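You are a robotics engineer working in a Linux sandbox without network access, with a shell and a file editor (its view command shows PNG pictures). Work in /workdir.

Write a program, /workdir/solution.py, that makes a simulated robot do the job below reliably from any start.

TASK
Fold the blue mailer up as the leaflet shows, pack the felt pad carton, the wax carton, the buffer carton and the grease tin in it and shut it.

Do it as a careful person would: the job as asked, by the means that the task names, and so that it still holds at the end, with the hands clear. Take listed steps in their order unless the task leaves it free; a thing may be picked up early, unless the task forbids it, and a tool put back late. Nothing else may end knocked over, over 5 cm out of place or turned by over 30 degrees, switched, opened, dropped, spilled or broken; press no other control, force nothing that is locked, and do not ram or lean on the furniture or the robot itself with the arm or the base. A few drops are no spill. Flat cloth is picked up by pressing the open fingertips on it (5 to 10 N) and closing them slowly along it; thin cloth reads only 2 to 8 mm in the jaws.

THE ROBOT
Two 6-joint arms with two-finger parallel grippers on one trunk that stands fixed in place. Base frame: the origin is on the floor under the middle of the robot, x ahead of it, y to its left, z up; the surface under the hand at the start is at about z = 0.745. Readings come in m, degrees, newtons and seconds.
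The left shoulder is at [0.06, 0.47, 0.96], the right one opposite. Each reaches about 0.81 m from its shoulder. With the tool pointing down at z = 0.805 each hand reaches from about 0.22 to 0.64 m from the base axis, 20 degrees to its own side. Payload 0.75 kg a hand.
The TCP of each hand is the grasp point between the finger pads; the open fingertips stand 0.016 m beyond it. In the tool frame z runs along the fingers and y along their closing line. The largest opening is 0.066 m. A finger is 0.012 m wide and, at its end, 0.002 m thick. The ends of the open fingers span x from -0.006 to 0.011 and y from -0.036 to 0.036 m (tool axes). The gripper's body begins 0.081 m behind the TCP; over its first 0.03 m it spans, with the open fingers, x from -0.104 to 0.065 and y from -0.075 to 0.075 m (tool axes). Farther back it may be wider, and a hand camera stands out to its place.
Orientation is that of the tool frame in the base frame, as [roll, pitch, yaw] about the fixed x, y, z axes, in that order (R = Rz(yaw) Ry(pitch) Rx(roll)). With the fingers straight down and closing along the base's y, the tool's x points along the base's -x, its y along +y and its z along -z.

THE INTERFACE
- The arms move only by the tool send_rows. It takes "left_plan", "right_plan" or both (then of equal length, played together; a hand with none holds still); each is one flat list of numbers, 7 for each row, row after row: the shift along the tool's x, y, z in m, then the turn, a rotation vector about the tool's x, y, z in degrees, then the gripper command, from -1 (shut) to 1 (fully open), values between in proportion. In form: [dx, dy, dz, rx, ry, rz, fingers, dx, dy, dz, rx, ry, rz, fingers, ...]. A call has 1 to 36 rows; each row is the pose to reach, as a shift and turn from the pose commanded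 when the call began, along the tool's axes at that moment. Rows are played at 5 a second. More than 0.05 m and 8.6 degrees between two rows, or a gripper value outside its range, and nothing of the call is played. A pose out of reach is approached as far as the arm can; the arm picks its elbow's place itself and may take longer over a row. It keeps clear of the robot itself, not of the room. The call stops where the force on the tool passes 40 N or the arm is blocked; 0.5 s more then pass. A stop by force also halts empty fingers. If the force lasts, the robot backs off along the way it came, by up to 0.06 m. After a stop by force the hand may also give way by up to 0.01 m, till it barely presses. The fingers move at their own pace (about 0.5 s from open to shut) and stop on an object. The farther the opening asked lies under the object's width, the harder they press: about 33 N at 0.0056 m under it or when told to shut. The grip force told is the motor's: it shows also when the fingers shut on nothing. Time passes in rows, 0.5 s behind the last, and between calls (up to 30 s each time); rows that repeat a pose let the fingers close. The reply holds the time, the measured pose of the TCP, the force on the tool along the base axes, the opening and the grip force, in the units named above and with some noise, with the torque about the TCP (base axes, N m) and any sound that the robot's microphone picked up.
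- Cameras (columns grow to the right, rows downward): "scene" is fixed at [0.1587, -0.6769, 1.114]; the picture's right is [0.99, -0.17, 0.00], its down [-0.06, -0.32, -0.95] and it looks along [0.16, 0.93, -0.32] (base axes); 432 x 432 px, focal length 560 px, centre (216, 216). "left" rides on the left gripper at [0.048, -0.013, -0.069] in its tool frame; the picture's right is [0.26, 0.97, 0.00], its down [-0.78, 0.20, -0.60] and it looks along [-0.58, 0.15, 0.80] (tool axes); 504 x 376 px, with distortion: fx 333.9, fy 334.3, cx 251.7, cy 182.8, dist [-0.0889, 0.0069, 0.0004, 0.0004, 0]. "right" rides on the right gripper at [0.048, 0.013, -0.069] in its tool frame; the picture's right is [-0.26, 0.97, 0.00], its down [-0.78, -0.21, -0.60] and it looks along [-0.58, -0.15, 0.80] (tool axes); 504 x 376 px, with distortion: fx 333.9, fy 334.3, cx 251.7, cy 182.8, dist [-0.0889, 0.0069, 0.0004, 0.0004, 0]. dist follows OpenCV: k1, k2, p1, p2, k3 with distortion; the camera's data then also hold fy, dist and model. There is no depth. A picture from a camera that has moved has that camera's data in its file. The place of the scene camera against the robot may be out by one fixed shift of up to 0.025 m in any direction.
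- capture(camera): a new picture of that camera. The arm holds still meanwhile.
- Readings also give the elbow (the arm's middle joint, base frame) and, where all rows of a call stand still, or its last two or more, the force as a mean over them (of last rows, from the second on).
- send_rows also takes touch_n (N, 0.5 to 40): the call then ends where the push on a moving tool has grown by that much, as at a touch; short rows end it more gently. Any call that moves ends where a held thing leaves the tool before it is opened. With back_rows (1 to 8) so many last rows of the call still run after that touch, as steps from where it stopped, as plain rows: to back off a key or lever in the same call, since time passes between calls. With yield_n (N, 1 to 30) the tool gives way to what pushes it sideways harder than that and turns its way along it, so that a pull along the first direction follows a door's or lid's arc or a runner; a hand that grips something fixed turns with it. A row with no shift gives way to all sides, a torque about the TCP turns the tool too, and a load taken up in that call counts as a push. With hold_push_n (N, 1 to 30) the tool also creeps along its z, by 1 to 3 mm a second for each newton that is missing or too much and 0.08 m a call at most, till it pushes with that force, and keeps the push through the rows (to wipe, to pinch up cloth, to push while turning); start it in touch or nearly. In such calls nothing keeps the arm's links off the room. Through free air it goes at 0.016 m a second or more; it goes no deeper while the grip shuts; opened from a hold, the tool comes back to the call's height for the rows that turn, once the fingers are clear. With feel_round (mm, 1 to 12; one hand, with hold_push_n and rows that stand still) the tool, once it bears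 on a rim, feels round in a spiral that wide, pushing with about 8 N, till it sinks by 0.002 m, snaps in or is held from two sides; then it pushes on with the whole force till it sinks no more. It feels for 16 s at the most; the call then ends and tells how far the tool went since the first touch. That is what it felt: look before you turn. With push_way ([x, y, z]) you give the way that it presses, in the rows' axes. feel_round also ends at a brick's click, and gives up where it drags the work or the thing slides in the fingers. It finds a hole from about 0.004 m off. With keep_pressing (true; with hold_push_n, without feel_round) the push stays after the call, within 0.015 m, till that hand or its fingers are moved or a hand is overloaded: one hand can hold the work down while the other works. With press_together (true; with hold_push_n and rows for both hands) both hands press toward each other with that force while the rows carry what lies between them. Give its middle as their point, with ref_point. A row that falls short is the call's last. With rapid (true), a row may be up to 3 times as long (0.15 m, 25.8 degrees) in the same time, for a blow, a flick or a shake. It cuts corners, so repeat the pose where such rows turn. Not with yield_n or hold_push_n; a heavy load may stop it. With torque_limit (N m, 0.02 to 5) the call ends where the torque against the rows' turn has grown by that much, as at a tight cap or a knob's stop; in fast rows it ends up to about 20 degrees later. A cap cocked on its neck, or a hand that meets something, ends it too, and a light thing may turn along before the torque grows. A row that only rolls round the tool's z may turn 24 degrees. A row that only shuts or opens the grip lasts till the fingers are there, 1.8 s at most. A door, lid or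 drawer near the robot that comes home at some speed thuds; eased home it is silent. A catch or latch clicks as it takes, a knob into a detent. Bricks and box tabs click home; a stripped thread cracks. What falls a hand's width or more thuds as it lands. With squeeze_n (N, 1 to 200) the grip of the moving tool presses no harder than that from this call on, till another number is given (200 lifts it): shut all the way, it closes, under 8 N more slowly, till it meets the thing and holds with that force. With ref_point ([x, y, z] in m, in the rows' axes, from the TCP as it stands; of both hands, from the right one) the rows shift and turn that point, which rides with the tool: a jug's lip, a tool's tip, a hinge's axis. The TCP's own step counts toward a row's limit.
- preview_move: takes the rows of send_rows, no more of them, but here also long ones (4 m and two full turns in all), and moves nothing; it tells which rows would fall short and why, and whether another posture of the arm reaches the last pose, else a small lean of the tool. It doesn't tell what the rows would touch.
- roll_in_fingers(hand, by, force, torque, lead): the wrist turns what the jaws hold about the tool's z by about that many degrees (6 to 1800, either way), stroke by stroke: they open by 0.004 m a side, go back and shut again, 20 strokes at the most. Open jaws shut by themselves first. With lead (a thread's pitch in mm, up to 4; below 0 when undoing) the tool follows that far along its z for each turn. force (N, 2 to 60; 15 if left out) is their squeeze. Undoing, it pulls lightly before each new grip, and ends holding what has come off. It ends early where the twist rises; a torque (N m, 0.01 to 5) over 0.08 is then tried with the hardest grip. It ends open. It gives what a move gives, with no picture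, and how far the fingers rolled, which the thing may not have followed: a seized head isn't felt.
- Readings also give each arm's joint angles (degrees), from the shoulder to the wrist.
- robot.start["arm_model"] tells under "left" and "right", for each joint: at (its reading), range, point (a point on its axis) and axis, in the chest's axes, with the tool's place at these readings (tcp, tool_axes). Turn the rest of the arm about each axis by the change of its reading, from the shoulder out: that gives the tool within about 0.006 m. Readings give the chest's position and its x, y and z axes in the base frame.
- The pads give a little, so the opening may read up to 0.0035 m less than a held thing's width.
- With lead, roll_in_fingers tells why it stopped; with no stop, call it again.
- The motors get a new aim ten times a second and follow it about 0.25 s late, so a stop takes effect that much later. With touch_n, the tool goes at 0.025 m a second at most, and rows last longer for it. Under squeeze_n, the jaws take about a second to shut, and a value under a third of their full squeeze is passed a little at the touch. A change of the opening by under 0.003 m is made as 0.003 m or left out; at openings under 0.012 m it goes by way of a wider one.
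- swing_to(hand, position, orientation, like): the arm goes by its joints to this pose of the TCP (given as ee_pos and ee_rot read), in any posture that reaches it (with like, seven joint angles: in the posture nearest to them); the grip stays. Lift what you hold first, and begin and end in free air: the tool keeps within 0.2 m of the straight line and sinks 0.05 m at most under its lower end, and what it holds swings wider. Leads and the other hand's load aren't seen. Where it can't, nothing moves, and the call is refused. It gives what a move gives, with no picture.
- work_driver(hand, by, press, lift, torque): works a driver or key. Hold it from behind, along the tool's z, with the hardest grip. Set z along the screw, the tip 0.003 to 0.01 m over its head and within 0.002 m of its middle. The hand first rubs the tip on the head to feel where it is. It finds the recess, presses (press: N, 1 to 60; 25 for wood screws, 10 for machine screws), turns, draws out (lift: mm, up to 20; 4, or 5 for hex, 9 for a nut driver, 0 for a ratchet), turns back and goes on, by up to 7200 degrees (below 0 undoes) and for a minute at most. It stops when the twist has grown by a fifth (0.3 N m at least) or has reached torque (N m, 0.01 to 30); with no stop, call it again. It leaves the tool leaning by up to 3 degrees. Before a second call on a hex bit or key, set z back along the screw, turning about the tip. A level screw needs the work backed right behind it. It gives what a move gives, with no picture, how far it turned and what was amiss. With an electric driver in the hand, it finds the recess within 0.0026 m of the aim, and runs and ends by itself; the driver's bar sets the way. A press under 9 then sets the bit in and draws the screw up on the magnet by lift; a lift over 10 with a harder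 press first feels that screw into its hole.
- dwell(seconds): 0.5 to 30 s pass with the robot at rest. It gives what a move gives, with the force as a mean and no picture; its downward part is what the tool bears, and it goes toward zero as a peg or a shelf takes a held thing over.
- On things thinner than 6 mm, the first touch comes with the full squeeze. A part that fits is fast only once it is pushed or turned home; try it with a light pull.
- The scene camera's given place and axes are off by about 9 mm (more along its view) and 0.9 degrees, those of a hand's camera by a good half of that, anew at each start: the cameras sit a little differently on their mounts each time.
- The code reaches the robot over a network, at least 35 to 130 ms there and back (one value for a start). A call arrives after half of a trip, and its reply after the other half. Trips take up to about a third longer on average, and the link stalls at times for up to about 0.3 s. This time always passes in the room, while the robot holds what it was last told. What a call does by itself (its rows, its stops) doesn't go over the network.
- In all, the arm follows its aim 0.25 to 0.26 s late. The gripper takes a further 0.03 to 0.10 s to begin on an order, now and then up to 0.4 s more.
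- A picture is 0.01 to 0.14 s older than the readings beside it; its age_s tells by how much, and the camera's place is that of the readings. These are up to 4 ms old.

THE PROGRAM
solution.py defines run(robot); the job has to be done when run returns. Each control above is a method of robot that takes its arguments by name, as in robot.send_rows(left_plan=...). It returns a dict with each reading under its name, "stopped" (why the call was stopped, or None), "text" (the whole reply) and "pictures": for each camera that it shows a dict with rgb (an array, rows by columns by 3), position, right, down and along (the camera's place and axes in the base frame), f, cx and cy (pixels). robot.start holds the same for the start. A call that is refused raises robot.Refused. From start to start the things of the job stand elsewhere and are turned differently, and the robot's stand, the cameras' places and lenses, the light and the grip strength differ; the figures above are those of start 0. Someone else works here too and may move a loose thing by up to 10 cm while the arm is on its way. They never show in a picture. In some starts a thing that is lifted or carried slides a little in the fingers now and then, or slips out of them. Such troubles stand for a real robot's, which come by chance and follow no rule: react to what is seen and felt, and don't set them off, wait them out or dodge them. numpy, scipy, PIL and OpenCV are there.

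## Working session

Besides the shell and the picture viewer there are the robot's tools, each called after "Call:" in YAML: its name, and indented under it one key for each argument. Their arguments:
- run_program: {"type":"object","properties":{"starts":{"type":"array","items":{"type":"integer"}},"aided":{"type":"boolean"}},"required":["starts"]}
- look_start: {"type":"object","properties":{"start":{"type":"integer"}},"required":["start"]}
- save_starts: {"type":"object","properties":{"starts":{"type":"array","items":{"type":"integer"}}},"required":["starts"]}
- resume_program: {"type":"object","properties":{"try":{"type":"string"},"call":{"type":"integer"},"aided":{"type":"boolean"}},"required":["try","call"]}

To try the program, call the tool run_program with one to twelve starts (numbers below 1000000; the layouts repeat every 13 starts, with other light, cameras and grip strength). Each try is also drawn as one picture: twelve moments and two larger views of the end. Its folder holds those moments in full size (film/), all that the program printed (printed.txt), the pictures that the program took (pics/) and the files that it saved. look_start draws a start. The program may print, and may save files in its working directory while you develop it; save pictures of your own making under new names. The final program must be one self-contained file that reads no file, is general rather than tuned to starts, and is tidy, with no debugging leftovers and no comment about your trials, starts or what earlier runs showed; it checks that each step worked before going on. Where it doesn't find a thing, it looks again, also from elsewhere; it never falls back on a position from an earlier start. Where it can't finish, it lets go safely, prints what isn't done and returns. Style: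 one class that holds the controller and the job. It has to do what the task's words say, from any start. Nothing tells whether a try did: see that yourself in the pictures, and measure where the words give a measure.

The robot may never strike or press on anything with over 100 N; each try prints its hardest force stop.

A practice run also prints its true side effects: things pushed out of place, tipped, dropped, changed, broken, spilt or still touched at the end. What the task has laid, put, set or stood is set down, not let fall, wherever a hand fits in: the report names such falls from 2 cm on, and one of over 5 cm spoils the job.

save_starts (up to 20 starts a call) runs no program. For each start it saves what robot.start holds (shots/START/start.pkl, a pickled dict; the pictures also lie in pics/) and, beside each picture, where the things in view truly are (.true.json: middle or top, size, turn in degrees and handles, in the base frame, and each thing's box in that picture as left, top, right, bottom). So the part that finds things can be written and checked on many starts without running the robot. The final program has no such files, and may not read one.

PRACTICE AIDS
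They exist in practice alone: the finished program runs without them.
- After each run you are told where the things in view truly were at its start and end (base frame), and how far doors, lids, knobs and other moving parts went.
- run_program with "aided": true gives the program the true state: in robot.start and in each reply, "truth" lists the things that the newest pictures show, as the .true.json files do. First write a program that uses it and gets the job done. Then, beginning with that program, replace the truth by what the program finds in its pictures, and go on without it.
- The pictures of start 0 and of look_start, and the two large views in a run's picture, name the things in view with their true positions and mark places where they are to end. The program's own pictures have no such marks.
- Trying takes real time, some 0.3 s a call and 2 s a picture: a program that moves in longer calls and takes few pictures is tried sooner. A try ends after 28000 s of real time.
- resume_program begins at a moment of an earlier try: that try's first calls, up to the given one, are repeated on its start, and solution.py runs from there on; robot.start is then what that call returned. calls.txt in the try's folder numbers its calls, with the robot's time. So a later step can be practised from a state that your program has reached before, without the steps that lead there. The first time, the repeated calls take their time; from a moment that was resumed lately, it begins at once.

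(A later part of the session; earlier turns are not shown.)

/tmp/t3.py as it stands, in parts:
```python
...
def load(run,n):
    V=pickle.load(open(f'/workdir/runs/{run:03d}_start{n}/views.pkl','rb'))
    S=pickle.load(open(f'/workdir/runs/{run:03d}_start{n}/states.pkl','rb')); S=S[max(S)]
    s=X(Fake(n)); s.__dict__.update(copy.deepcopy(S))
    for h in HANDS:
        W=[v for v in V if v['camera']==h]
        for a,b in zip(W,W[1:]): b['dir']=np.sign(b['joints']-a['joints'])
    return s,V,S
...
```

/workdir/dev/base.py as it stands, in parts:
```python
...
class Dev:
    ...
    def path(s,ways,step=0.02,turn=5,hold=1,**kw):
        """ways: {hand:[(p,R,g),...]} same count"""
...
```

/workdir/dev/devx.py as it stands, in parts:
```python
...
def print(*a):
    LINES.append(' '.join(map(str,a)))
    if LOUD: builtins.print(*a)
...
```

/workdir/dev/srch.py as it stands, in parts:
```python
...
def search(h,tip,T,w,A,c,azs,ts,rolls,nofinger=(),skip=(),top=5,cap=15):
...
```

```bash
cd /workdir; sed -n 95,150p runs/133_start61/trace.txt | cut -c1-240; echo ======; sed -n '/left side raised/,/left side locked/p' runs/133_start77/trace.txt | cut -c1-240; echo =====;  sed -n '/left side raised/,/left side locked/p' runs/133_start57/trace.txt | cut -c1-240
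```

```text
@822 obs34 0.11 377,121,27 e-1,0,-0 fw=82? rwt=53(49)
clamp_ear l q5 30 cost 31 gap 40 24 9 5 | -29/32/-164 -29/32/-164 -22/43/-173 -18/55/-178 lfe:b[ 32 -34 -57] 7 fw:b[ 57 -39 -54] 11
@828 obs35 0.08 377,122,27 e-1,1,-0
@830.0 astride l 52,110,57 e 0,-1,1 F -2,5,3 w43.9  M378,121,27 lw=1 riw=3 fw=79 rwt=49
@831.6 pinch l 52,110,58 e 1,-1,1 F -2,5,4 w2.0  M379,120,27 lbe=73
@834.1 upright l 30,110,47 e 1,-1,-0 F 2,7,15 w2.0  M385,120,29 t1 lbe=71 bw=87
@836 obs36 0.14 383,123,29 e-2,3,0
roll_side r q5 51 cost 48 gap 21 26 34 40 40 36 27 16 9 9 9 9 9 | 66/57/103 66/57/103 52/34/123 -11/20/-168 rw:b[-122    9  -86] 10 lid:b[-123  -17  -85] 11
@841.4 past wing r -13,-139,64 e -1,2,2 F -2,-1,-2 w66.0  rwt=62 riw=4 row=61 lfe=84 rfe=89 rbe=86
@845.1 stood r -11,-90,73 e 1,-4,4 F -13,-9,4 w66.0  M385,119,29 t1 rwt=53 row=90 rfe=93 rbe=90
@848.8 rolled r -7,-96,29 e 4,-4,9 F -11,-9,7 w26.5  M385,119,29 riw=103 rwt=56 rfe=91
@850.3 pinch r -6,-103,29 e 6,-11,9 F -6,-6,8 w12.1  M386,120,29 riw=116 rwt=59
@864 obs37 0.09 382,125,29 e-2,-0,0 rbe=77(90)
clamp l q5 29 cost 9 gap 40 19 19 | -90/20/0 -90/20/0 -90/20/0
@872.8 pinch l -64,39,46 e -1,-1,-2 F -2,7,2 w2.9  M384,126,29 riw=118 rwt=62 fw=86 lfe=83
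@883.9 sq22 rock6 r -9,-100,27 e -4,-1,-1 F -11,-8,6 w8.3  M382,124,28 riw=109 rwt=71 fw=88
@885.1 sq22 rock4 r -9,-100,27 e -3,-1,-1 F -13,-8,7 w8.7  riw=105 rwt=75
@886.2 sq22 rock4 r -9,-100,27 e -3,-1,-2 F -13,-9,8 w9.5  riw=101 rwt=80 heard: click, click
@894 obs38 0.10 380,126,29 e-2,0,-0 fw=92(89) bw=87 row=90? rwt=81 riw=99
== 9 left side raised @894
@906 obs39 0.09 381,125,30 e-2,-1,-0
@913 obs40 0.08 381,125,29 e-2,-1,-1
@916.8 pinch r -64,-23,51 e -1,2,3 F -13,-5,2 w2.5  M381,124,30
@919 obs41 0.09 379,124,30 e-2,-0,-0
@925 obs42 0.09 421,66,28 e-2,-2,-0
fold_ear l q5 -37 cost 59 gap 40 12 16 16 13 11 10 10 10 9 9 8 4 | -90/50/-105 -79/51/-101 -90/60/-105 -81/61/-99 lw:b[-39 -20 -76] 6 lw:f 12
fold_ear l q5 -24 cost 20 gap 30 14 14 13 13 13 13 14 15 17 15 10 13 | -104/41/89 -90/50/105 -90/50/105 -101/51/101 fw:f 11 lbe:f 24
lift_side l q5 51 cost 10 gap 39 23 21 17 23 25 23 31 27 | -134/46/-56 -134/46/-56 -134/46/-56 -121/41/-66
@977.9 raised r -56,-32,61 e 3,0,5 F 6,2,-1 w2.5  M431,66,27 t6 fw=90 bw=90 lfe=90
@979.6 under l -31,195,39 e -1,-1,2 F -0,2,-6 w65.9  M430,66,27 t6 lbe=80
@990 obs43 0.13 432,61,27 e-0,-3,-0 bw=87 lfe=83(90) lw=1(34) low=34 lwt=1 liw=0?
== 10 left side creased @990
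crease_si l q5 22 cost 118 gap 40 40 40 35 9 9 9 9 9 9 -0 9 9 9 9 35 | -60/21/62 -42/14/43 73/36/-76 45/14/-45 lfe:b[-34  21 -80] 1 fw:b[ -39   75 -115] 6
@1006.8 pinch l 1,123,62 e 1,0,0 F 0,1,-1 w2.3  M432,64,27 lwt=-2 liw=-2 low=74 lbe=88 lw=34
@1010.8 stamped l 3,169,9 e 3,-1,5 F -5,19,21 w2.2  M432,63,27 lwt=115 liw=5 low=4 lfe=100 lbe=89
@1020 obs44 0.17 435,60,26 e0,-1,0 bw=79(88) lw=1(32) low=26 lwt=57? liw=3?
== 11 left side locked @1020
push_pane l q5 -44 cost 209 gap 17 5 1 3 4 6 7 8 | -79/51/-146 -79/51/-146 -79/51/169 -79/51/169 liw:f 2 lwt:f 2
@1044 obs45 0.30 434,57,26 e-2,-3,-0 bw=80(88) low=119(42) lwt=73(6) liw=4(1)
roll_side l q5 -50 cost 76 gap 20 24 31 22 31 25 24 22 15 7 11 7 5 | -66/57/-103 -55/60/-109 -39/40/-133 11/20/168 fw:f 7 fw:b[ 32 -41 -47] 17
@1055.4 past wing l -11,138,63 e 1,-2,1 F -1,6,3 w65.8  M436,61,26 lwt=-10 low=25 lfe=90 liw=-1 lbe=80
@1059.1 stood l -14,80,73 e -2,-5,5 F 0,6,3 w65.8  lfe=102 low=29 lwt=-8
@1062.9 rolled l -13,94,17 e -1,2,-3 F -0,9,2 w26.0  lfe=90 bw=88
@1064.4 pinch l -12,97,18 e 0,5,-2 F -1,10,5 w2.9  M438,58,26 lfe=94
left side locked: the left hand did not get hold
@1064.4 trouble l -12,97,18 e 0,5,-2 F -1,10,5 w2.9 
@1064.4 trouble r -59,-25,49 e 6,-9,2 F 2,-2,14 w2.5 
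   TROUBLE @1064.4 
   at lock_side:1631 turn_side_in:1610 roll_side:1238 pinch:1888 pinch:938
@1081 obs46 0.15 436,58,26 e-2,-0,-1 bw=86? lw=1(34) low=8(29) lwt=29(-8) liw=-2
@1084 obs47 0.17 437,57,26 e-1,-1,-1 lw=1(34) lwt=29(-8)
@1088.8 pinch r -64,-24,49 e -1,1,2 F -10,-3,2 w2.5  M436,57,27 lfe=90 lid=-2
@1091 obs48 0.18 436,56,27 e-0,-1,-0 lw=1(34) lwt=29(-8)
push_pane l q5 -43 cost 571 gap 2 -7 -2 -1 -1 3 5 7 7 | -90/50/90 -90/50/90 -90/50/90 -90/50/90 liw:b[ 58   0 -73] -6 lwt:f 1
left side locked: the left arm was stopped: stopped in row 6 (left hand): the force on the tool passed its limit at 48 N (the readings are from after the stop); the commanded pose is now the measured one
@1105.1 trouble l 31,172,4 e 3,1,0 F -0,2,1 w0.0  M422,56,35 fw=91 liw=-8 lbe=88 low=79 lwt=-106
======
== 9 left side raised @883
@895 obs37 0.08 378,129,28 e4,-4,0
@902 obs38 0.07 377,129,28 e3,-4,0
@906.7 pinch r -61,-22,56 e 1,3,8 F -12,-5,3 w2.2  M375,135,29 fw=89 rwt=81 riw=99 bw=88
@909 obs39 0.08 378,131,28 e3,-4,-1
@917 obs40 0.10 421,67,28 e3,-6,-0
fold_ear l q5 -37 cost 59 gap 40 12 15 16 13 11 10 10 10 9 9 8 4 | -90/50/-105 -79/51/-101 -90/60/-105 -81/61/-99 lw:b[-39 -20 -76] 6 lw:f 12
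fold_ear l q5 -23 cost 21 gap 30 14 15 14 13 13 13 14 16 17 15 10 13 | -104/41/89 -90/50/105 -90/50/105 -101/51/101 fw:f 11 lbe:f 24
lift_side l q5 52 cost 10 gap 39 23 21 17 23 25 23 31 27 | -134/46/-56 -134/46/-56 -134/46/-56 -121/41/-66
@971.9 raised r -58,-32,67 e 3,2,12 F 4,1,1 w2.2  M425,70,28 t6 bw=90 lid=-0
@973.8 under l -29,196,39 e 1,-1,2 F -1,1,-5 w65.9  M424,70,28 t6 lfe=89 lbe=82
@985 obs41 0.17 432,61,27 e4,-7,-1 bw=90(88) lfe=84(89) lw=1(34) low=34 lwt=-6? liw=6?
== 10 left side creased @985
crease_si l q5 23 cost 117 gap 40 39 38 33 9 9 9 9 9 9 0 9 9 9 9 26 | -60/21/62 -42/14/43 73/36/-76 45/14/-45 lfe:b[-35  21 -81] 2 fw:b[ -39   75 -115] 6
@1003.5 pinch l 1,125,60 e 1,2,-1 F 2,-6,-1 w2.2  M428,68,28 lwt=-2 liw=-1 low=73 lbe=88 lw=34
@1007.6 stamped l 2,170,9 e 2,1,6 F -4,19,21 w2.2  M429,68,27 lwt=108 liw=13 low=4 lfe=99 bw=84
@1019 obs42 0.12 436,58,26 e4,-7,-1 bw=91(88) low=22? lwt=59? liw=5?
== 11 left side locked @1019
=====
== 9 left side raised @859
@870 obs36 0.08 377,127,27 e-4,0,1
@876 obs37 0.05 377,128,27 e-4,1,1
@880.5 pinch r -63,-28,49 e -0,-3,1 F -8,-3,2 w2.3  M380,127,27 fw=89
@883 obs38 0.06 377,128,28 e-4,1,1
@890 obs39 0.07 418,68,28 e-4,0,1
fold_ear l q5 -39 cost 79 gap 40 13 15 17 11 9 8 7 7 7 7 7 4 | -90/50/75 -79/51/79 -90/60/75 -81/61/81 lw:b[ 39  22 -77] 6 lw:f 9
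fold_ear l q5 -26 cost 23 gap 25 14 14 13 12 12 13 14 15 17 15 10 7 | -104/41/89 -90/50/105 -90/50/105 -90/50/90 fw:f 8 lbe:f 23
lift_side l q5 38 cost 12 gap 40 26 26 23 27 30 24 31 29 | -121/41/-66 -121/41/-66 -121/41/-66 -106/38/-77
@944.2 raised r -59,-37,58 e 1,-2,3 F 7,2,-1 w2.3  M428,64,26 t6 lfe=90
@946.0 under l -29,194,41 e 1,-3,4 F 2,-1,-5 w65.7  M428,64,27 t6 lbe=84
@957 obs40 0.17 427,61,27 e-2,-1,0 bw=90 lfe=85(90) low=32 lwt=1? liw=0?
== 10 left side creased @957
crease_si l q5 18 cost 118 gap 40 40 38 33 9 9 9 9 9 9 -0 9 9 9 9 26 | -60/21/62 -42/14/43 73/36/-76 45/14/-45 lfe:b[-30  21 -80] 1 fw:b[ -40   75 -115] 7
@975.1 pinch l 1,124,60 e 1,1,-1 F -1,2,-2 w2.0  M429,62,27 liw=1 low=73 lbe=88
@979.0 stamped l 2,169,9 e 2,0,6 F -3,18,22 w2.3  M430,62,27 lwt=107 liw=14 low=5 lbe=87 lfe=100
@988 obs41 0.15 429,60,27 e-2,0,1 bw=91 low=25? lwt=58? liw=-2?
== 11 left side locked @988
```

```bash
cd /workdir; cat dev/tp.py; cat dev/devx.py | head -150
```

```text
"""tp.py RUN T0 T1 [cams] [cols] [scale]: the program's pictures between two times."""
import sys,glob,cv2,json,numpy as np,os
a=sys.argv; d=glob.glob(f'/workdir/runs/{a[1]}')[0]; T=[(int(l.split()[0]),float(l.split()[1])) for l in open(d+'/calls.txt') if l.split()[-1]=='capture']
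cams=a[4] if len(a)>4 else 'slr'; cols=int(a[5]) if len(a)>5 else 3; sc=float(a[6]) if len(a)>6 else .8; ims=[]
P=[p for p in sorted(glob.glob(d+'/pics/*.png'),key=lambda p:int(os.path.basename(p).split('_')[0])) if not os.path.basename(p).startswith('000')]; assert len(P)==len(T),(len(P),len(T))
for p,(n,t) in zip(P,T):
    c=os.path.basename(p)[:-4].split('_')[1]
    if float(a[2])<=t<=float(a[3]) and c[0] in cams:
        im=cv2.imread(p); J=json.load(open(p[:-3]+'json'))
        if c!='scene' and J['down'][2]>0: im=im[::-1,::-1]
        if c=='scene': im=np.pad(cv2.resize(im,(376,376),interpolation=cv2.INTER_AREA),((0,0),(64,64),(0,0)))
        im=cv2.resize((255*(im/255.)**.75).astype(np.uint8),None,fx=sc,fy=sc,interpolation=cv2.INTER_AREA); cv2.putText(im,f'{n} {c[0]} {t}',(3,14),0,.5,(0,255,255),1); ims.append(im)
print(len(ims))
while len(ims)%cols: ims.append(np.zeros_like(ims[0]))
cv2.imwrite('/tmp/a.png',np.vstack([np.hstack(ims[r:r+cols]) for r in range(0,len(ims),cols)]))

import pickle,time,sys,copy,base64,zlib
KEEP=('firmness','stand','locked','offset','mount','balance','things','holder','home','spots','table_end','step','holdname','eye','bias','slack','force','opening','sent','joints','place','angles','obstacles','clicked')
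ABBR={'front wall':'fw','back wall':'bw','lid':'lid','flap':'flap','base':'base'}
for sd in HANDS:
    for k,v in {'back ear':'be','front ear':'fe','wing':'w','outer wall':'ow','wall top':'wt','inner wall':'iw'}.items(): ABBR[sd+' '+k]=sd[0]+v
FULL={v:k for k,v in ABBR.items()}
def tname(n): return 'base' if n=='blue mailer' else n[12:].replace('lid wing','wing').replace('tuck ','') if n.startswith('blue mailer') else None
CEN={'base':(0,0),'back wall':(94.1,0),'front wall':(-93.9,0),'lid':(186.5,0),'flap':(275.5,0)}
for sd,sg in SIDE.items():
    for k,v in {'back ear':(92.6,127.6),'front ear':(-92.6,127.6),'wing':(187,116.3),'outer wall':(0,135.9),'wall top':(0,171.7),'inner wall':(0,207.1)}.items(): CEN[sd+' '+k]=(v[0],sg*v[1])
class Dev(MailerPacker):
    def __init__(s,robot):
        t0=robot.start['time_s']; STATE=globals().get('STATE') or (STATES and (next(iter(STATES.values())) if type(robot).__name__=='Fake' else STATES[min(STATES,key=lambda t:abs(t-t0))]))
        if STATE: pics=robot.start.get('pictures'); robot.start['pictures']={h:'x' for h in HANDS}
        super().__init__(robot)
        if STATE: robot.start['pictures']=pics
        s.caps=[]; s.seen={}; s.fake=type(robot).__name__=='Fake'; np.set_printoptions(suppress=True,linewidth=200)
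        s.states={}; s.trace=False; s.obs=[]
        if s.fake: robot.owner=s
        s.step=-2
        if STATE:
            s.__dict__.update(pickle.loads(zlib.decompress(base64.b64decode(STATE)))); hn=getattr(s,'holdname',None); s.hold=hn and (getattr(s,hn[0]),*hn[1:]); s.keep()
        if STATE and s.fake:
            robot.q={h:s.joints[h] for h in HANDS}; robot.c={h:[s.sent[h][0]/1000,s.sent[h][1]] for h in HANDS}; robot.g={h:s.opening[h]/33-1 for h in HANDS}; s.last=robot.rep()
    def truth(s):
        T={tname(t['name']):t for t in s.last.get('truth') or []}
        s.tru={**getattr(s,'tru',{}),**{k:t['now'] for k,t in T.items() if k in PANELS and 'now' in t}}
        return {k:t['now'] for k,t in T.items() if k in PANELS and 'now' in t},(np.array([T['base']['centre'][0]*1000,T['base']['centre'][1]*1000,T['base']['yaw']+90]) if 'base' in T else None)
    def view(s,c,data=None):
        if data=='x': return {'pose':None}
        if data is not None: return super().view(c,data)
        r=s.robot.capture(camera=c); s.last={**s.last,'truth':r.get('truth')}; v=super().view(c,r['pictures'][c])
        v['truth']=s.truth(); v['t']=s.last['time_s']; s.keep()
        return v
    def observe(s,views,hinges=()):
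        if s.fake: return True
        rec=dict(views=[{**{k:x for k,x in v.items() if k!='rays'},'rgb':cv2.imencode('.png',v['rgb'].clip(0,255).astype(np.uint8))[1]} for v in views],hinges=hinges,place=s.place.copy(),angles=dict(s.angles),offset=copy.deepcopy(s.offset),stand=copy.deepcopy(s.stand),mount=copy.deepcopy(s.mount))
        ok=super().observe(views,hinges); A={}; P=None
        for v in views: A.update(v['truth'][0]); P=v['truth'][1] if v['truth'][1] is not None else P
        rec.update(true=A,trueplace=P,outplace=s.place.copy(),out=dict(s.angles)); s.obs.append(rec); s.keep()
        print('@%.0f obs%d'%(s.last['time_s'],len(s.obs)-1),'%.2f'%s.discord(s.mailer_misfit(views)),'%.0f,%.0f,%.0f'%tuple(s.place),'' if P is None else 'e%.0f,%.0f,%.0f'%tuple(s.place-P),*['%s=%.0f'%(ABBR[k],a)+('(%.0f)'%A[k] if k in A and abs(A[k]-a)>2.5 else '' if k in A else '?') for k,a in s.angles.items() if k in hinges or abs(A.get(k,a)-a)>4 or abs(a-rec['angles'][k])>4])
        return ok
    def note_bearings(s,V):
        if s.fake: return
        print('@%.0f cal'%s.last['time_s'],*['%s%.0f'%(v['camera'][0]+('-' if v['joints'] is not None and v['joints'][4]<0 else ''),100*s.discord(s.mailer_misfit([v],True))) for v in V],*[s.stand[h].round(1) for h in HANDS])
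    def note_gaps(s,g,n): s.G=([] if n==1 else s.G)+[g]
    def note_gap(s,i,n): s.gaps=[s.G[-n][i]]+([] if n==1 else s.gaps)
    def note_patch(s,n,b,p): print('@%.0f patch'%s.last['time_s'],n,b.round(),p.round())
    def is_unmoved(s,v,n): return True if s.fake else super().is_unmoved(v,n)
    def keep(s):
        s.holdname=s.hold and (s.hold[0].__name__,*s.hold[1:])
        s.states[s.last['time_s']]=copy.deepcopy({k:getattr(s,k) for k in KEEP if hasattr(s,k)})
    def play(s,*a,**k):
        try: super().play(*a,**k)
        finally: s.keep()
    def follow(s,h,targets,pace=12,rest=1):
        if not s.trace or len(targets)<3: return super().follow(h,targets,pace,rest)
        for i in range(0,len(targets),s.trace):
            super().follow(h,targets[i:i+s.trace],pace,rest if i+s.trace>=len(targets) else 0); s.show(h,min(i+s.trace,len(targets)))
    def flatten(s,h,name,*a):
        s.trace=getattr(s,'wingtrace',0) if 'wing' in name else False; s.snap=not s.fake and 'wing' in name
        try: super().flatten(h,name,*a)
        finally: s.trace=False; s.snap=False
    def grip(s,h,*a,**k):
        if getattr(s,'snap',False): s.cap('scene','sweep'); s.cap(h,'sweep'); s.trace=False
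        super().grip(h,*a,**k)
    def cal4(s):
        s.offset={'left':np.array([0.68,0.65,-0.65,-3.04,1.9,-1.74]),'right':np.array([2.5,1.68,-1.55,-7.36,0.78,-2.97])}
    def at(s,x,y,hd,**A): s.place=np.array([x,y,hd],float); s.angles.update({FULL[k]:v for k,v in A.items()})
    def rehome(s,dz=8):
        for h in HANDS:
            p,R=s.pose_of(h,s.read_joints(h)); q=s.joints_for(h,p+[0,0,dz],R,s.read_joints(h)); p,R=s.aim(h,q,np.zeros(3))
            s.opening[h]=min(66,s.last[h+'_width']*1000)
            s.last=s.robot.swing_to(hand=h,position=(p/1000).tolist(),orientation=Rotation.from_matrix(R).as_euler('xyz',degrees=True).tolist(),like=np.insert(q,2,0).tolist()); s.sent[h]=(p,R); s.joints[h]=q
    def cap(s,c,tag=''):
        r=s.robot.capture(camera=c); s.caps.append(dict(cam=c,tag=tag,pic=r['pictures'][c],truth=r.get('truth'),read={k:v for k,v in s.last.items() if k not in('pictures','truth','arm_model')},place=s.place.copy(),angles=dict(s.angles))); s.last={**s.last,'truth':r.get('truth')}; s.keep(); return r
    def sync(s,pose=True):
        T={tname(t['name']):t for t in s.last.get('truth') or []}; T={k:t for k,t in T.items() if k in PANELS}
        for k,t in T.items():
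            if 'now' in t: s.angles[k]=t['now']
        def known(k): return k=='base' or (k in T and known(PANELS[k][0]))
        F=s.fold(s.angles); K=[k for k in T if known(k) and (k=='base' or T[k]['centre'][2]<.80)]
        if len(K)<3 or not pose: return
        A=np.array([F[k][0]@[*CEN[k],1.5]+F[k][1] for k in K])[:,:2]; B=np.array([T[k]['centre'][:2] for k in K])*1000; a=A-A.mean(0); b=B-B.mean(0)
        hd=np.degrees(np.arctan2((a[:,0]*b[:,1]-a[:,1]*b[:,0]).sum(),(a*b).sum())); s.place=np.array([*(B.mean(0)-s.about(2,hd)[:2,:2]@A.mean(0)),hd])
    def ang(s):
        o=''
        for t in s.last.get('truth') or []:
            k=tname(t['name'])
            if k=='base' and s.seen.get('M')!=(t['centre'],t['yaw'],t['tilt']): s.seen['M']=(t['centre'],t['yaw'],t['tilt']); o+=' M%d,%d,%g'%(t['centre'][0]*1000,t['centre'][1]*1000,t['yaw']+90)+(' t%g'%t['tilt'] if t['tilt'] else '')
            if k in ABBR and 'now' in t and abs(t['now']-s.seen.get(k,0))>1: s.seen[k]=t['now']; o+=' %s=%.0f'%(ABBR[k],t['now'])
        return o
    def show(s,h,tag=''):
        if s.fake: return
        e=(s.pose_of(h,s.read_joints(h))[0]-s.pose_of(h,s.joints[h])[0])@s.about(2,s.place[2]); f=lambda v:','.join('%.0f'%x for x in v)
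        print(*(['@%.1f'%s.last['time_s']] if isinstance(tag,str) else []),tag,h[0],f(s.fingertip(h)),'e',f(e),'F',f(np.array(s.last.get(h+'_mean force',s.last[h+'_force']))@s.about(2,s.place[2])),'w%.1f'%(s.last[h+'_width']*1000),s.ang(),*[l for l in s.last['text'].split('\n') if 'sound' in l.lower() or 'click' in l or 'heard' in l])
    def choose(s,hand,stages,*a,**k):
        s.stg=stages; return super().choose(hand,stages,*a,**k)
    def worst(s,hand,stop,stage):
        other=HANDS[hand=='left']; C={**s.obstacles,other:s.hand_cloud(other,s.joints[other],s.opening[other])}
        for n,(R,t) in s.fold({**s.angles,**(stage['angles'] or {})}).items():
            p=s.panel_points[n]@R.T+t; C[ABBR[n]]=s.to_base(p[p[:,2]>6])
        o=[]
        for n,p in C.items():
            if len(p):
                l=(p-stop[0])@stop[1]*[1,SIDE[hand],1]; f,b=s.hand_distance(*l.T,stop[2]); o+=[(b.min(),n+':b%s'%np.round(l[b.argmin()]).astype(int))]+([] if FULL.get(n,n) in stage['touch'] else [(f.min()+5,n+':f')])
        return ' '.join('%s %.0f'%(n,g) for g,n in sorted(o)[:2])
    def note(s,hand,way,gaps,cost):
        if not s.fake and (cost<8 or sys._getframe(3).f_code.co_name in('park','look_from')): return
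        def d(R):
            R=s.about(2,-s.place[2])@R; az=np.degrees(np.arctan2(R[1,2],R[0,2])); t=np.degrees(np.arccos(min(1,-R[2,2]))); M=s.lean(az,t,0).T@R
            return '%.0f/%.0f/%.0f'%(az,t,-np.degrees(np.arctan2(M[1,0],M[0,0])))
        print(sys._getframe(3).f_code.co_name[:9],hand[0],'q5 %.0f'%way[0][4][4],'cost %.0f'%cost,'gap',*['%.0f'%min(g,40) for g in gaps],'|',*[d(way[i][1]) for i in sorted({0,len(way)//3,2*len(way)//3,len(way)-1})],*([s.worst(hand,way[np.argmin(gaps)],s.stg[np.argmin(gaps)])] if min(gaps)<10 else []))
    def pinch(s,h,a,b,sq=200):
        if s.fake: return s.grip(h,0,3,sq)
        return super().pinch(h,a,b,sq)
    def survey_goods(s,n):
        if s.fake: return
        super().survey_goods(n); T={t['name'].replace('spares ',''):t for t in s.last.get('truth') or []}
        print('@%.0f board'%s.last['time_s'],s.things['board'].round(),'end %.0f'%s.table_end,*[k[:4]+str((s.things[k][:2]-np.array(T[k]['centre'][:2])*1000).round()) for k in ['board',*n] if k in T])
    def note_trouble(s):
        if not s.fake: [s.show(h,'trouble') for h in HANDS]; s.cap('scene'); print('   TROUBLE @%.1f'%s.last['time_s'],s.ang())
        import traceback
        print('   at',*['%s:%d'%(f.name,f.lineno) for f in traceback.extract_tb(sys.exc_info()[2])[1:] if f.name not in('<lambda>',)])
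        s.troubles=getattr(s,'troubles',0)+1
        if s.fake or getattr(s,'strict',False) or s.troubles>6: raise KeyboardInterrupt
    def job(s,first=None,last=99):
        first=s.step if first is None else first
        for i,st in enumerate(s.steps(),-2):
            if first<=i<=last:
                s.step=i; print('==',i,st[0],'@%.0f'%s.last['time_s']); s.see_to(*st)
import builtins
LINES=[]
def print(*a):
    LINES.append(' '.join(map(str,a)))
    if LOUD: builtins.print(*a)
LOUD=True
def run(robot):
    global LOUD
    s=Dev(robot); LOUD=s.fake
    try: exp(s); print('DONE @%.0f'%s.last['time_s'])
    except (RuntimeError,KeyboardInterrupt) as e:
        print('ERR',e); s.cap('scene'); print(s.ang())
        if s.fake: raise
    except Exception:
        import traceback; print(traceback.format_exc()[-600:])
        if s.fake: raise
    finally: open('trace.txt','w').write('\n'.join(LINES)+'\n'); builtins.print(LINES[-1][:80]); pickle.dump(s.obs,open('obs.pkl','wb')); pickle.dump(s.states,open('states.pkl','wb')); pickle.dump(s.caps,open('caps.pkl','wb')); pickle.dump([({}, {k:v for k,v in s.last.items() if k!='pictures'})],open('log.pkl','wb'))
def explain(s,hand,stage):
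```

```bash
cd /workdir; cat > /tmp/q.py <<'E'
import pickle,glob,re,os
for d in sorted(glob.glob('runs/1[123][0-9]_start*')):
    if not os.path.exists(d+'/trace.txt') or not os.path.exists(d+'/obs.pkl'): continue
    T=open(d+'/trace.txt').read()
    m=re.search(r'== 9 left side raised.*?== 10',T,re.S)
    if not m: continue
    seg=m.group(0); O=pickle.load(open(d+'/obs.pkl','rb'))
    ids=[int(x) for x in re.findall(r'obs(\d+)',seg)]
    if len(ids)<2: continue
    fe=re.findall(r'fold_ear l.*?\| (\S+)',seg); ls=re.findall(r'lift_side l.*?\| (\S+)',seg)
    f=lambda o:' '.join('%s=%s'%(a,o['true'].get(k)) for a,k in (('bw','back wall'),('lid','lid'),('lw','left wing'),('low','left outer wall')))
    print(d[5:],fe[:1],ls[:1],'|',f(O[ids[-2]]),'|',f(O[ids[-1]]))
E
python3 /tmp/q.py; python3 dev/tp.py 133_start61 920 1045 slr 3 .9
```

```text
110_start1 [] [] | bw=90.5 lid=-0.3 lw=0.9 low=0.8 | bw=87.4 lid=-0.3 lw=None low=33.2
110_start5 [] [] | bw=89.7 lid=-0.9 lw=1.2 low=1.1 | bw=87.4 lid=-0.8 lw=None low=33.1
118_start38 [] [] | bw=87.2 lid=-0.5 lw=1.2 low=None | bw=87.7 lid=-0.4 lw=1.2 low=33.2
121_start41 ['-90/50/75'] ['-134/46/-56'] | bw=87.9 lid=-0.2 lw=1.2 low=None | bw=88.0 lid=-0.2 lw=None low=33.0
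121_start42 ['-90/50/75'] ['-134/46/-56'] | bw=87.7 lid=0.2 lw=1.3 low=None | bw=87.8 lid=0.2 lw=None low=32.8
121_start43 ['-90/50/75'] ['-121/41/-66'] | bw=90.8 lid=0.1 lw=1.1 low=None | bw=89.8 lid=0.1 lw=None low=32.4
121_start51 ['-90/50/75'] ['-134/46/-56'] | bw=87.8 lid=-0.2 lw=1.3 low=None | bw=87.9 lid=-0.2 lw=None low=33.1
123_start51 ['-90/50/75'] ['-121/41/-66'] | bw=90.2 lid=-0.4 lw=1.2 low=None | bw=89.9 lid=-0.3 lw=None low=33.7
131_start41 ['-90/50/75'] ['-121/41/-66'] | bw=90.1 lid=-0.3 lw=1.2 low=None | bw=90.1 lid=-0.3 lw=None low=33.5
131_start51 ['-90/50/75'] ['-134/46/-56'] | bw=88.0 lid=-0.2 lw=1.2 low=None | bw=88.0 lid=-0.2 lw=None low=None
131_start52 ['-90/50/75'] ['-121/41/-66'] | bw=90.4 lid=-0.2 lw=1.1 low=None | bw=89.8 lid=-0.2 lw=None low=None
131_start64 ['-90/50/-105'] ['-134/46/-56'] | bw=88.1 lid=-0.5 lw=1.2 low=None | bw=88.1 lid=-0.5 lw=None low=None
131_start65 ['-90/50/75'] ['-134/46/-56'] | bw=87.8 lid=0.2 lw=1.0 low=None | bw=87.9 lid=0.1 lw=None low=34.1
131_start77 ['-90/50/75'] ['-134/46/-56'] | bw=89.7 lid=-0.9 lw=1.2 low=None | bw=89.7 lid=-0.9 lw=None low=34.0
133_start57 ['-90/50/75'] ['-121/41/-66'] | bw=91.1 lid=-0.0 lw=1.2 low=None | bw=90.0 lid=-0.0 lw=None low=32.6
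133_start61 ['-90/50/-105'] ['-134/46/-56'] | bw=88.2 lid=-0.9 lw=1.2 low=None | bw=87.5 lid=-1.0 lw=33.9 low=34.5
133_start62 ['-127/50/-173'] [] | bw=90.2 lid=-50.0 lw=12.3 low=0.2 | bw=89.4 lid=-32.4 lw=None low=33.5
133_start63 ['-90/50/-105'] ['-134/46/-56'] | bw=87.7 lid=0.1 lw=1.1 low=0.3 | bw=87.8 lid=0.1 lw=None low=32.7
133_start77 ['-90/50/-105'] ['-134/46/-56'] | bw=87.7 lid=-0.8 lw=1.1 low=None | bw=87.5 lid=-1.0 lw=33.7 low=33.7
133_start78 ['-90/50/75'] ['-134/46/-56'] | bw=87.8 lid=-0.0 lw=1.2 low=None | bw=87.9 lid=-0.0 lw=None low=None
8
```

View /tmp/a.png

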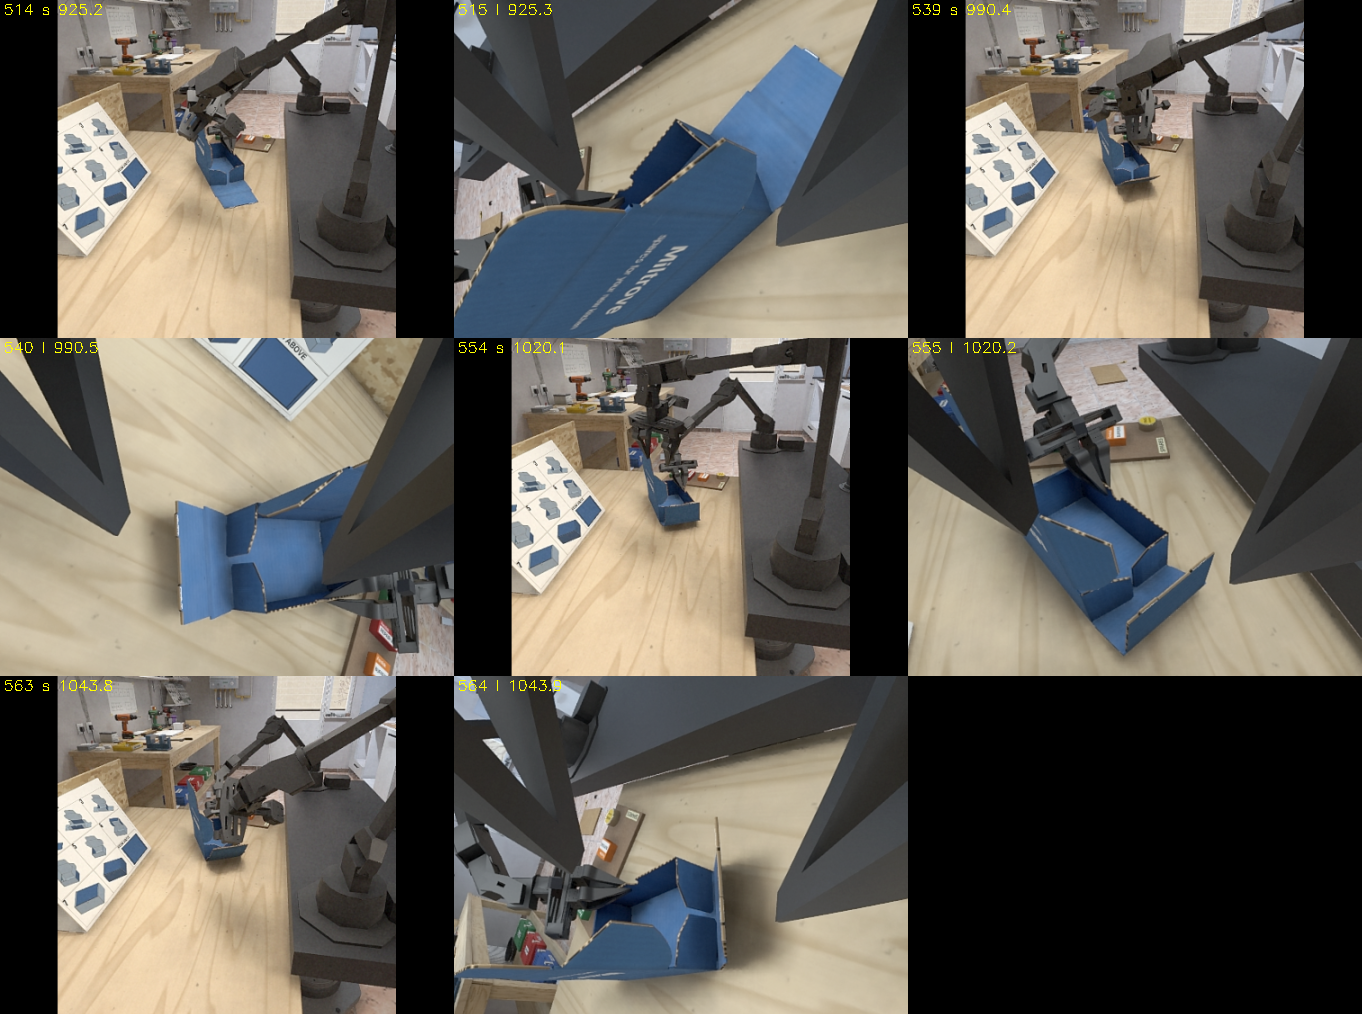

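```bash
cd /workdir; for r in 62 78 63 57; do echo "#### $r"; grep -E -B3 -A1 "TROUBLE" runs/133_start$r/trace.txt | cut -c1-250; done; grep -E "^==" runs/133_start62/trace.txt | tr '\n' ' '
```

```text
#### 62
sliding: the left arm was stopped: stopped in row 3 (left hand): the force on the tool passed its limit at 58 N (the readings are from after the stop); the commanded pose is now the measured one
@368.1 trouble l -15,5,2 e -0,1,0 F 0,5,-0 w54.5  M231,-16,20 lw=3 bw=130 lid=-93
@368.1 trouble r -126,-213,308 e -1,1,-3 F -0,0,2 w66.0 
   TROUBLE @368.1 
   at follow:1829 follow:392 play:1826 play:347
--
front wall up: the mailer is not made out
@393.8 trouble l 26,281,269 e -2,-0,2 F 2,1,-3 w65.7  M231,-18,20 lw=12 bw=67 lid=-46 row=3
@393.8 trouble r -120,-76,301 e -1,-0,-10 F 4,8,3 w66.0 
   TROUBLE @393.8 
   at raise_wall:1568 shift_blank:1540 survey:806
--
left wing folded: the left arm cannot reach there
@1748.8 trouble l -136,67,194 e 1,1,1 F 6,-2,-0 w65.7 
@1748.8 trouble r -26,-99,48 e 1,1,2 F -0,4,21 w8.6 
   TROUBLE @1748.8 
   at crease_lid:1684 fold_wing:1359 bend:1323 choose:1870 choose:445
#### 78
sliding: the left arm was stopped: stopped in row 5 (left hand): the force on the tool passed its limit at 40 N (the readings are from after the stop); the commanded pose is now the measured one
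@222.2 trouble l 52,-62,6 e -0,1,-0 F -1,3,7 w58.1  M305,252,-4
@222.2 trouble r 58,-284,276 e 1,-0,-4 F 1,2,3 w66.0 
   TROUBLE @222.2 
   at follow:1829 follow:392 play:1826 play:347
--
wax carton carried: the right arm was stopped: stopped in row 5 (right hand): the held thing left the tool; the commanded pose is now the measured one
@1307.3 trouble l -64,199,190 e 1,0,-0 F 4,-2,-2 w65.5 
@1307.3 trouble r -71,-332,106 e -0,-0,0 F 3,1,-2 w0.0 
   TROUBLE @1307.3 
   at carry:1414 follow:1829 follow:392 play:1826 play:347
#### 63
#### 57
== -2 blank and goods found @0 == -1 blank laid out @80 == 0 back wall up @250 == 1 front wall up @347 == 2 left front ear in @573 == 3 left back ear in @646 == 4 right front ear in @790 == 5 right back ear in @858 == 6 right side raised @901 == 7 right side creased @926 == 8 right side locked @967 == 9 left side raised @1095 == 10 left side creased @1189 == 11 left side locked @1218 == 12 felt pad carton packed @1289 == 13 wax carton packed @1362 == 14 buffer carton packed @1408 == 15 grease tin packed @1456 == 16 flap folded @1515 == 17 right wing folded @1634 == 18 left wing folded @1724 == 19 lid shut @1813 == 20 board back in its place @1872 == 21 lid still shut @1898 
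```

```bash
cd /workdir; cat s/40_plan.py s/30_motion.py
```

```text
    # ---- planning ----

    def stage(self, point, turns, opening=0.0, finger=0, push=None, force=(0, 0, 0), touch=(), angles=None, back=0,
              facing=0.35, place=None):
        """One stop on a hand's way: the tool poses to choose from that put a fingertip at a point.

        All is in the mailer's frame, or in that of another place. finger is 0 for the middle, or a direction for the finger lying that way.
        With push, the tip's face that looks that way comes to the point. back draws the hand back along its fingers.
        """
        turns = np.reshape(turns, (-1, 3, 3))
        tips, cost = turns @ [2, 0, 16 + back], 0
        if np.any(finger):
            tips = tips + turns[..., 1] * np.sign(turns[..., 1] @ finger)[:, None] * (opening / 2 + 1)
        if push is not None:
            depth = np.abs(push @ turns[..., :2]) @ [6, 1 if np.any(finger) else opening / 2 + 2]
            tips = tips + depth[:, None] * push
            cost = (np.maximum(facing - turns[..., 2] @ push, 0) / 0.07) ** 2
        heading = self.about(2, (self.place if place is None else place)[2])
        return dict(position=self.to_base(point - tips, place), axes=heading @ turns, opening=opening,
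                    force=heading @ force, touch=touch, angles=angles, cost=cost)

    def choose(self, hand, stages, onward=False, rigid=False, leap=None):
        """The cheapest run of tool poses through the stages: clear of things, off the joints' ends, smooth.

        onward starts from the hand's present pose; rigid keeps one choice throughout; leap is a stage reached through free air.
        """
        before, total, trail = self.joints[hand][None], np.zeros(1), []
        for stage in stages:
            joints = np.vstack([self.joints_for(hand, stage["position"], stage["axes"], wrist) for wrist in (1, -1)])
            margin = np.minimum(joints - JOINT_RANGE[0], JOINT_RANGE[1] - joints).min(1)
            margin = np.minimum(margin, np.abs(joints[:, 4]) - 6)
            kept = np.flatnonzero(margin > 3)
            if not len(kept):
                raise RuntimeError(f"the {hand} arm cannot reach there")
            joints, margin, kept = joints[kept], margin[kept], kept % len(stage["axes"])
            clouds = self.surroundings(hand, stage["angles"], stage["touch"])
            fingers, body, touched = self.room(hand, joints, stage["opening"], clouds, max(-stage["force"][2], 0))
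            cost = sum((np.maximum(wanted - gap, 0) / scale) ** 2 for gap, wanted, scale in (
                (fingers, 8, 3), (body, 20, 5), (touched, 0, 2), (margin, 15, 5), (-np.abs(joints[:, 3]), -110, 30)))
            cost = cost + np.broadcast_to(stage["cost"], len(stage["axes"]))[kept]
            flips = joints[:, None, 4] * before[:, 4] < 0
            steps = cdist(joints, before, "sqeuclidean") + 1e4 * flips
            if len(trail) == leap:
                steps = total + steps / 2000 + 500 * flips
            else:
                steps = total + (steps / 200 + (steps / 1200) ** 3 if trail or onward else np.sqrt(steps) / 100)
            if rigid and trail:
                steps = steps + 1e6 * (kept[:, None] != trail[-1][0])
            total = cost + steps.min(1)
            best = np.argsort(total)[:1500]
            total, before = total[best], joints[best]
            trail.append((kept[best], before, steps.argmin(1)[best]))
            self.note_gaps(np.minimum(fingers + 5, body)[best], len(trail))
        index, way = total.argmin(), []
        for stage, (kept, joints, parents) in zip(stages[::-1], trail[::-1]):
            way.insert(0, (stage["position"][kept[index]], stage["axes"][kept[index]], stage["opening"], stage["force"],
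                           joints[index]))
            self.note_gap(index, len(way))
            index = parents[index]
        self.note(hand, way, self.gaps, total.min())
        return way

    def travel(self, hand, target, rest=1):
        """Takes the hand through free air to a pose, round whatever stands in the way."""
        opening, ends = target[2], np.array([self.joints[hand], target[4]])
        clouds = self.surroundings(hand)

        def gap(joints):
            fingers, body, _ = self.room(hand, joints, max(opening, self.opening[hand]), clouds)
            tips, tools = self.pose_of(hand, joints)
            height = tips[:, 2] + 16 * tools[:, 2, 2] - opening / 2 * np.abs(tools[:, 2, 1]) - TABLE
            height = height - 75 * bool(self.carried)
            return np.minimum(np.minimum(fingers, body), height)

        def line(a, b):
            return np.linspace(a, b, int(np.abs((b - a) * [2, 2, 1.5, 1, 1, 0.7]).max() / 4) + 2)

        shares = self.random.uniform(-0.1, 1.1, (300, 1))
        nodes = ends[0] + shares * (ends[1] - ends[0]) + self.random.normal(size=(300, 6)) * [15, 15, 15, 20, 20, 30]
        tips, tools = self.pose_of(hand, ends)
        backed = [self.joints_for(hand, tips - out * tools[..., 2] + [0, 0, up], tools, ends)
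                  for out, up in ((40, 0), (0, 40), (60, 60), (120, 0), (0, 140))]
        nodes = np.vstack([*backed, nodes - [0, 15, 0, 0, 0, 0]])
        nodes = nodes[((nodes > JOINT_RANGE[0] + 5) & (nodes < JOINT_RANGE[1] - 5)).all(1) & (np.abs(nodes[:, 4]) > 15)]
        nodes = np.vstack([ends, nodes[gap(nodes) > 25]])
        lengths = np.linalg.norm((nodes[:, None] - nodes[None]) * [2, 2, 1.5, 1, 1, 0.7], axis=-1) + 5
        lengths += (600 if self.carried else 60) * (nodes[:, None, 4] * nodes[:, 4] < 0)
        allowed, checked = np.minimum(np.r_[gap(ends) - 2, np.full(len(nodes) - 2, 20)], 20), set()
        while True:
            parents = dijkstra(lengths, False, 1, return_predecessors=True)[1]
            route = [0]
            while route[-1] != 1:
                route.append(parents[route[-1]])
            legs = [leg for leg in zip(route, route[1:]) if leg not in checked]
            if not legs or len(checked) > 400:
                break
            for a, b in legs:
                joints = line(nodes[a], nodes[b])
                steps = np.arange(len(joints))
                short = np.minimum(np.minimum(allowed[a] + steps, allowed[b] + steps[::-1]), 20) - gap(joints)
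                lengths[a, b] = lengths[b, a] = lengths[a, b] + 100 * max(short.max(), 0)
                checked.add((a, b))
        rows = []
        for a, b in zip(route, route[1:]):
            for joints in line(nodes[a], nodes[b])[:0:-2][::-1]:
                if abs(joints[4]) > 8 or nodes[a, 4] * nodes[b, 4] > 0:
                    if joints[4] * (rows[-1][0] if rows else self.joints[hand])[4] < 0:
                        self.play(hand, rows, 0)
                        self.swing(hand, joints)
                        rows = []
                    rows.append((joints, opening, np.zeros(3)))
        self.play(hand, rows, rest)

    def leaning(self, toward, spread=90, tilts=(0, 61)):
        """The tool turns whose fingers lean within a range of tilts and near a heading."""
        fingers = self.turns[:, :, 2]
        tilt = np.degrees(np.arccos(np.clip(-fingers[:, 2], -1, 1)))
        aside = (np.degrees(np.arctan2(fingers[:, 1], fingers[:, 0])) - toward + 180) % 360 - 180
        return self.turns[(tilt >= tilts[0] - 0.1) & (tilt <= tilts[1] + 0.1) & ((np.abs(aside) <= spread) | (tilt < 1))]

    def forking(self, toward, tilts, sways=(0,), twists=(0,)):
        """The tool turns whose closing line runs toward a heading, tilted along it and swayed about it."""
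        return np.array([self.about(2, toward + twist) @ self.about(1, -tilt) @ self.about(0, sway) @ self.lean(0, 0, roll)
                         for twist in twists for tilt in tilts for sway in sways for roll in (90, -90)])

    def note(self, *what):
        pass

    # ---- moving the arms ----

    @staticmethod
    def other(hand):
        return HANDS[hand == "left"]

    def heed(self, reply):
        """Keeps the robot's reply to a move, and notes a click that was heard."""
        self.last = reply
        self.clicked |= "click" in reply["text"]

    def read_pose(self, hand):
        return (np.array(self.last[f"{hand}_ee_pos"]) * 1000,
                Rotation.from_euler("xyz", self.last[f"{hand}_ee_rot"], degrees=True).as_matrix())

    def read_joints(self, hand):
        """The joint readings, taken from the tool's pose, which is told more finely."""
        return self.solve(hand, *self.read_pose(hand), np.delete(self.last[f"{hand}_joint angles"], 2))

    def fingertip(self, hand, finger=0):
        """Where the end of a finger (-1, 1), or the middle between both, now is in the mailer's frame."""
        position, axes = self.pose_of(hand, self.read_joints(hand))
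        return self.to_mailer(position + axes @ [2, finger * self.last[f"{hand}_width"] * 500, 16])

    def aim(self, hand, joints, force):
        """The pose to command so that the soft joints come to these readings while the tool pushes so."""
        position, axes, origins, frames = self.links(hand, joints)
        sign = -SIDE[hand]
        pivots = [frame[:, k] * s for frame, k, s in zip(frames, (2, 1, 1, 0, 1, 0), (sign, 1, 1, sign, 1, sign))]
        masses = ((0.79, origins[1] + frames[1] @ [20, 0, 230]), (0.32, origins[2] + frames[2] @ [105, 0, 0]),
                  (0.41, origins[2] + frames[2] @ [250, 0, 0]), (0.115, origins[3] + frames[4] @ [46, 0, 10]),
                  (0.6, position + axes @ [-25, 0, -95]))
        weight = [sum(np.cross(centre - origins[j], [0, 0, -9.81 * mass]) @ pivots[j]
                      for mass, centre in masses[max(j - 1, 0):]) for j in range(6)]
        load = (np.cross(pivots, position - np.array(origins)) @ force) / STIFFNESS
        return self.links(hand, joints - SAG * weight + FRICTION * self.slack[hand] + load + self.bias[hand])[:2]

    def play(self, hand, rows, rest=1, **how):
        """Sends rows of joint readings, opening and force to one arm; a stop on the way raises RuntimeError."""
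        rows = rows + rows[-1:] * rest
        while rows:
            origin, frame = previous = self.sent[hand]
            plan, batch, turned = [], [], np.zeros(3)
            while rows and len(plan) < 36 and np.linalg.norm(turned) < 85:
                joints, opening, force = rows[0]
                self.slack[hand] = np.clip(self.slack[hand] + (joints - self.joints[hand]) / 0.15, -1, 1)
                self.joints[hand], self.opening[hand], self.force[hand] = rows[0]
                position, axes = self.aim(hand, joints, force)
                turn = Rotation.from_matrix(previous[1].T @ axes).as_rotvec(degrees=True)
                share = 1 / max(1, np.linalg.norm(position - previous[0]) / 48, np.linalg.norm(turn) / 7.6)
                previous = (previous[0] + share * (position - previous[0]),
                            previous[1] @ Rotation.from_rotvec(share * turn, degrees=True).as_matrix())
                turned = Rotation.from_matrix(frame.T @ previous[1]).as_rotvec(degrees=True)
                plan.append([*(frame.T @ (previous[0] - origin) / 1000), *turned, opening / 33 - 1])
                batch.append(rows[0])
                rows = rows[int(share == 1):]
            self.heed(self.robot.send_rows(**{f"{hand}_plan": np.ravel(plan).tolist()}, **how))
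            self.sent[hand] = previous
            stopped = self.last["stopped"] or ("out of reach" if "out of reach" in self.last["text"] else None)
            if stopped:
                aims = {each: (self.joints[each], self.opening[each], self.force[each]) for each in HANDS}
                for each in HANDS:
                    self.anchor(each)
                if "left the tool" not in stopped or self.carried:
                    raise RuntimeError(f"the {hand} arm was stopped: {stopped}")
                self.play(self.other(hand), [aims[self.other(hand)]], 0)
                rows = batch[int(re.search(r"row (\d+)", stopped)[1]) - 1:] + rows

    def anchor(self, hand):
        """Commands a hand to stay where it is, without a push: after a stop its command is not known."""
        try:
            self.swing(hand, self.read_joints(hand))
        except self.robot.Refused:
            self.sent[hand] = self.read_pose(hand)

    def swing(self, hand, joints):
        """Takes an arm by its joints to these readings."""
        self.joints[hand], self.force[hand], self.slack[hand] = joints, np.zeros(3), np.zeros(6)
        position, axes = self.sent[hand] = self.aim(hand, self.joints[hand], self.force[hand])
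        self.heed(self.robot.swing_to(
            hand=hand, position=(position / 1000).tolist(), like=np.insert(self.joints[hand], 2, 0).tolist(),
            orientation=Rotation.from_matrix(axes).as_euler("xyz", degrees=True).tolist()))

    def grip(self, hand, opening, rest=2, squeeze=200):
        """Moves the fingers only."""
        self.play(hand, [(self.joints[hand], opening, self.force[hand])], rest, squeeze_n=squeeze)

    def rows_along(self, hand, targets, pace):
        """The rows that take the TCP along straight lines through (position, axes, opening, force); None if it cannot go so."""
        rows, joints = [], self.joints[hand]
        start = (*self.pose_of(hand, self.joints[hand]), self.opening[hand], self.force[hand])
        for target in targets:
            turn = Rotation.from_matrix(start[1].T @ target[1]).as_rotvec()
            count = 1 + int(max(np.linalg.norm(target[0] - start[0]) / pace, np.degrees(np.linalg.norm(turn)) / 6))
            for share in np.arange(1, count + 1) / count:
                position, _, opening, force = (a + share * (b - a) for a, b in zip(start[:4], target))
                axes = start[1] @ Rotation.from_rotvec(share * turn).as_matrix()
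                joints = self.joints_for(hand, position, axes, joints)
                rows.append((joints, opening, force))
            start = target
        joints = np.array([self.joints[hand]] + [row[0] for row in rows])
        inside = (joints[1:] > JOINT_RANGE[0] - 2) & (joints[1:] < JOINT_RANGE[1] + 2)
        return rows if inside.all() and np.abs(np.diff(joints, axis=0)).max() < 60 else None

    def follow(self, hand, targets, pace=12, rest=1):
        """Moves the TCP along straight lines, at pace mm a row."""
        rows = self.rows_along(hand, targets, pace)
        if not rows:
            raise RuntimeError(f"the {hand} arm cannot follow its way")
        self.play(hand, rows, rest)

    def nudge(self, hand, by=(0, 0, 0), opening=None, force=None, **how):
        """Shifts the hand along the mailer's axes, and changes its opening or its push."""
        position, axes = self.pose_of(hand, self.joints[hand])
        turn = self.about(2, self.place[2])
        self.follow(hand, [(position + turn @ by, axes, self.opening[hand] if opening is None else opening,
                            self.force[hand] if force is None else turn @ force)], **how)

    def settle(self, hand):
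        """Trims the aim of a hand in free air till it stands where it should."""
        for _ in range(4):
            wanted, found = self.joints[hand], self.read_joints(hand)
            if np.linalg.norm(self.pose_of(hand, wanted)[0] - self.pose_of(hand, found)[0]) < 0.8:
                break
            error = np.where(np.abs(wanted - found) > 0.06, wanted - found, 0)
            self.bias[hand] += 0.7 * error * (np.abs(self.slack[hand]) > 0.5)
            self.slack[hand] = np.where(error != 0, np.sign(error), self.slack[hand])
            self.play(hand, [(wanted, self.opening[hand], self.force[hand])])
```

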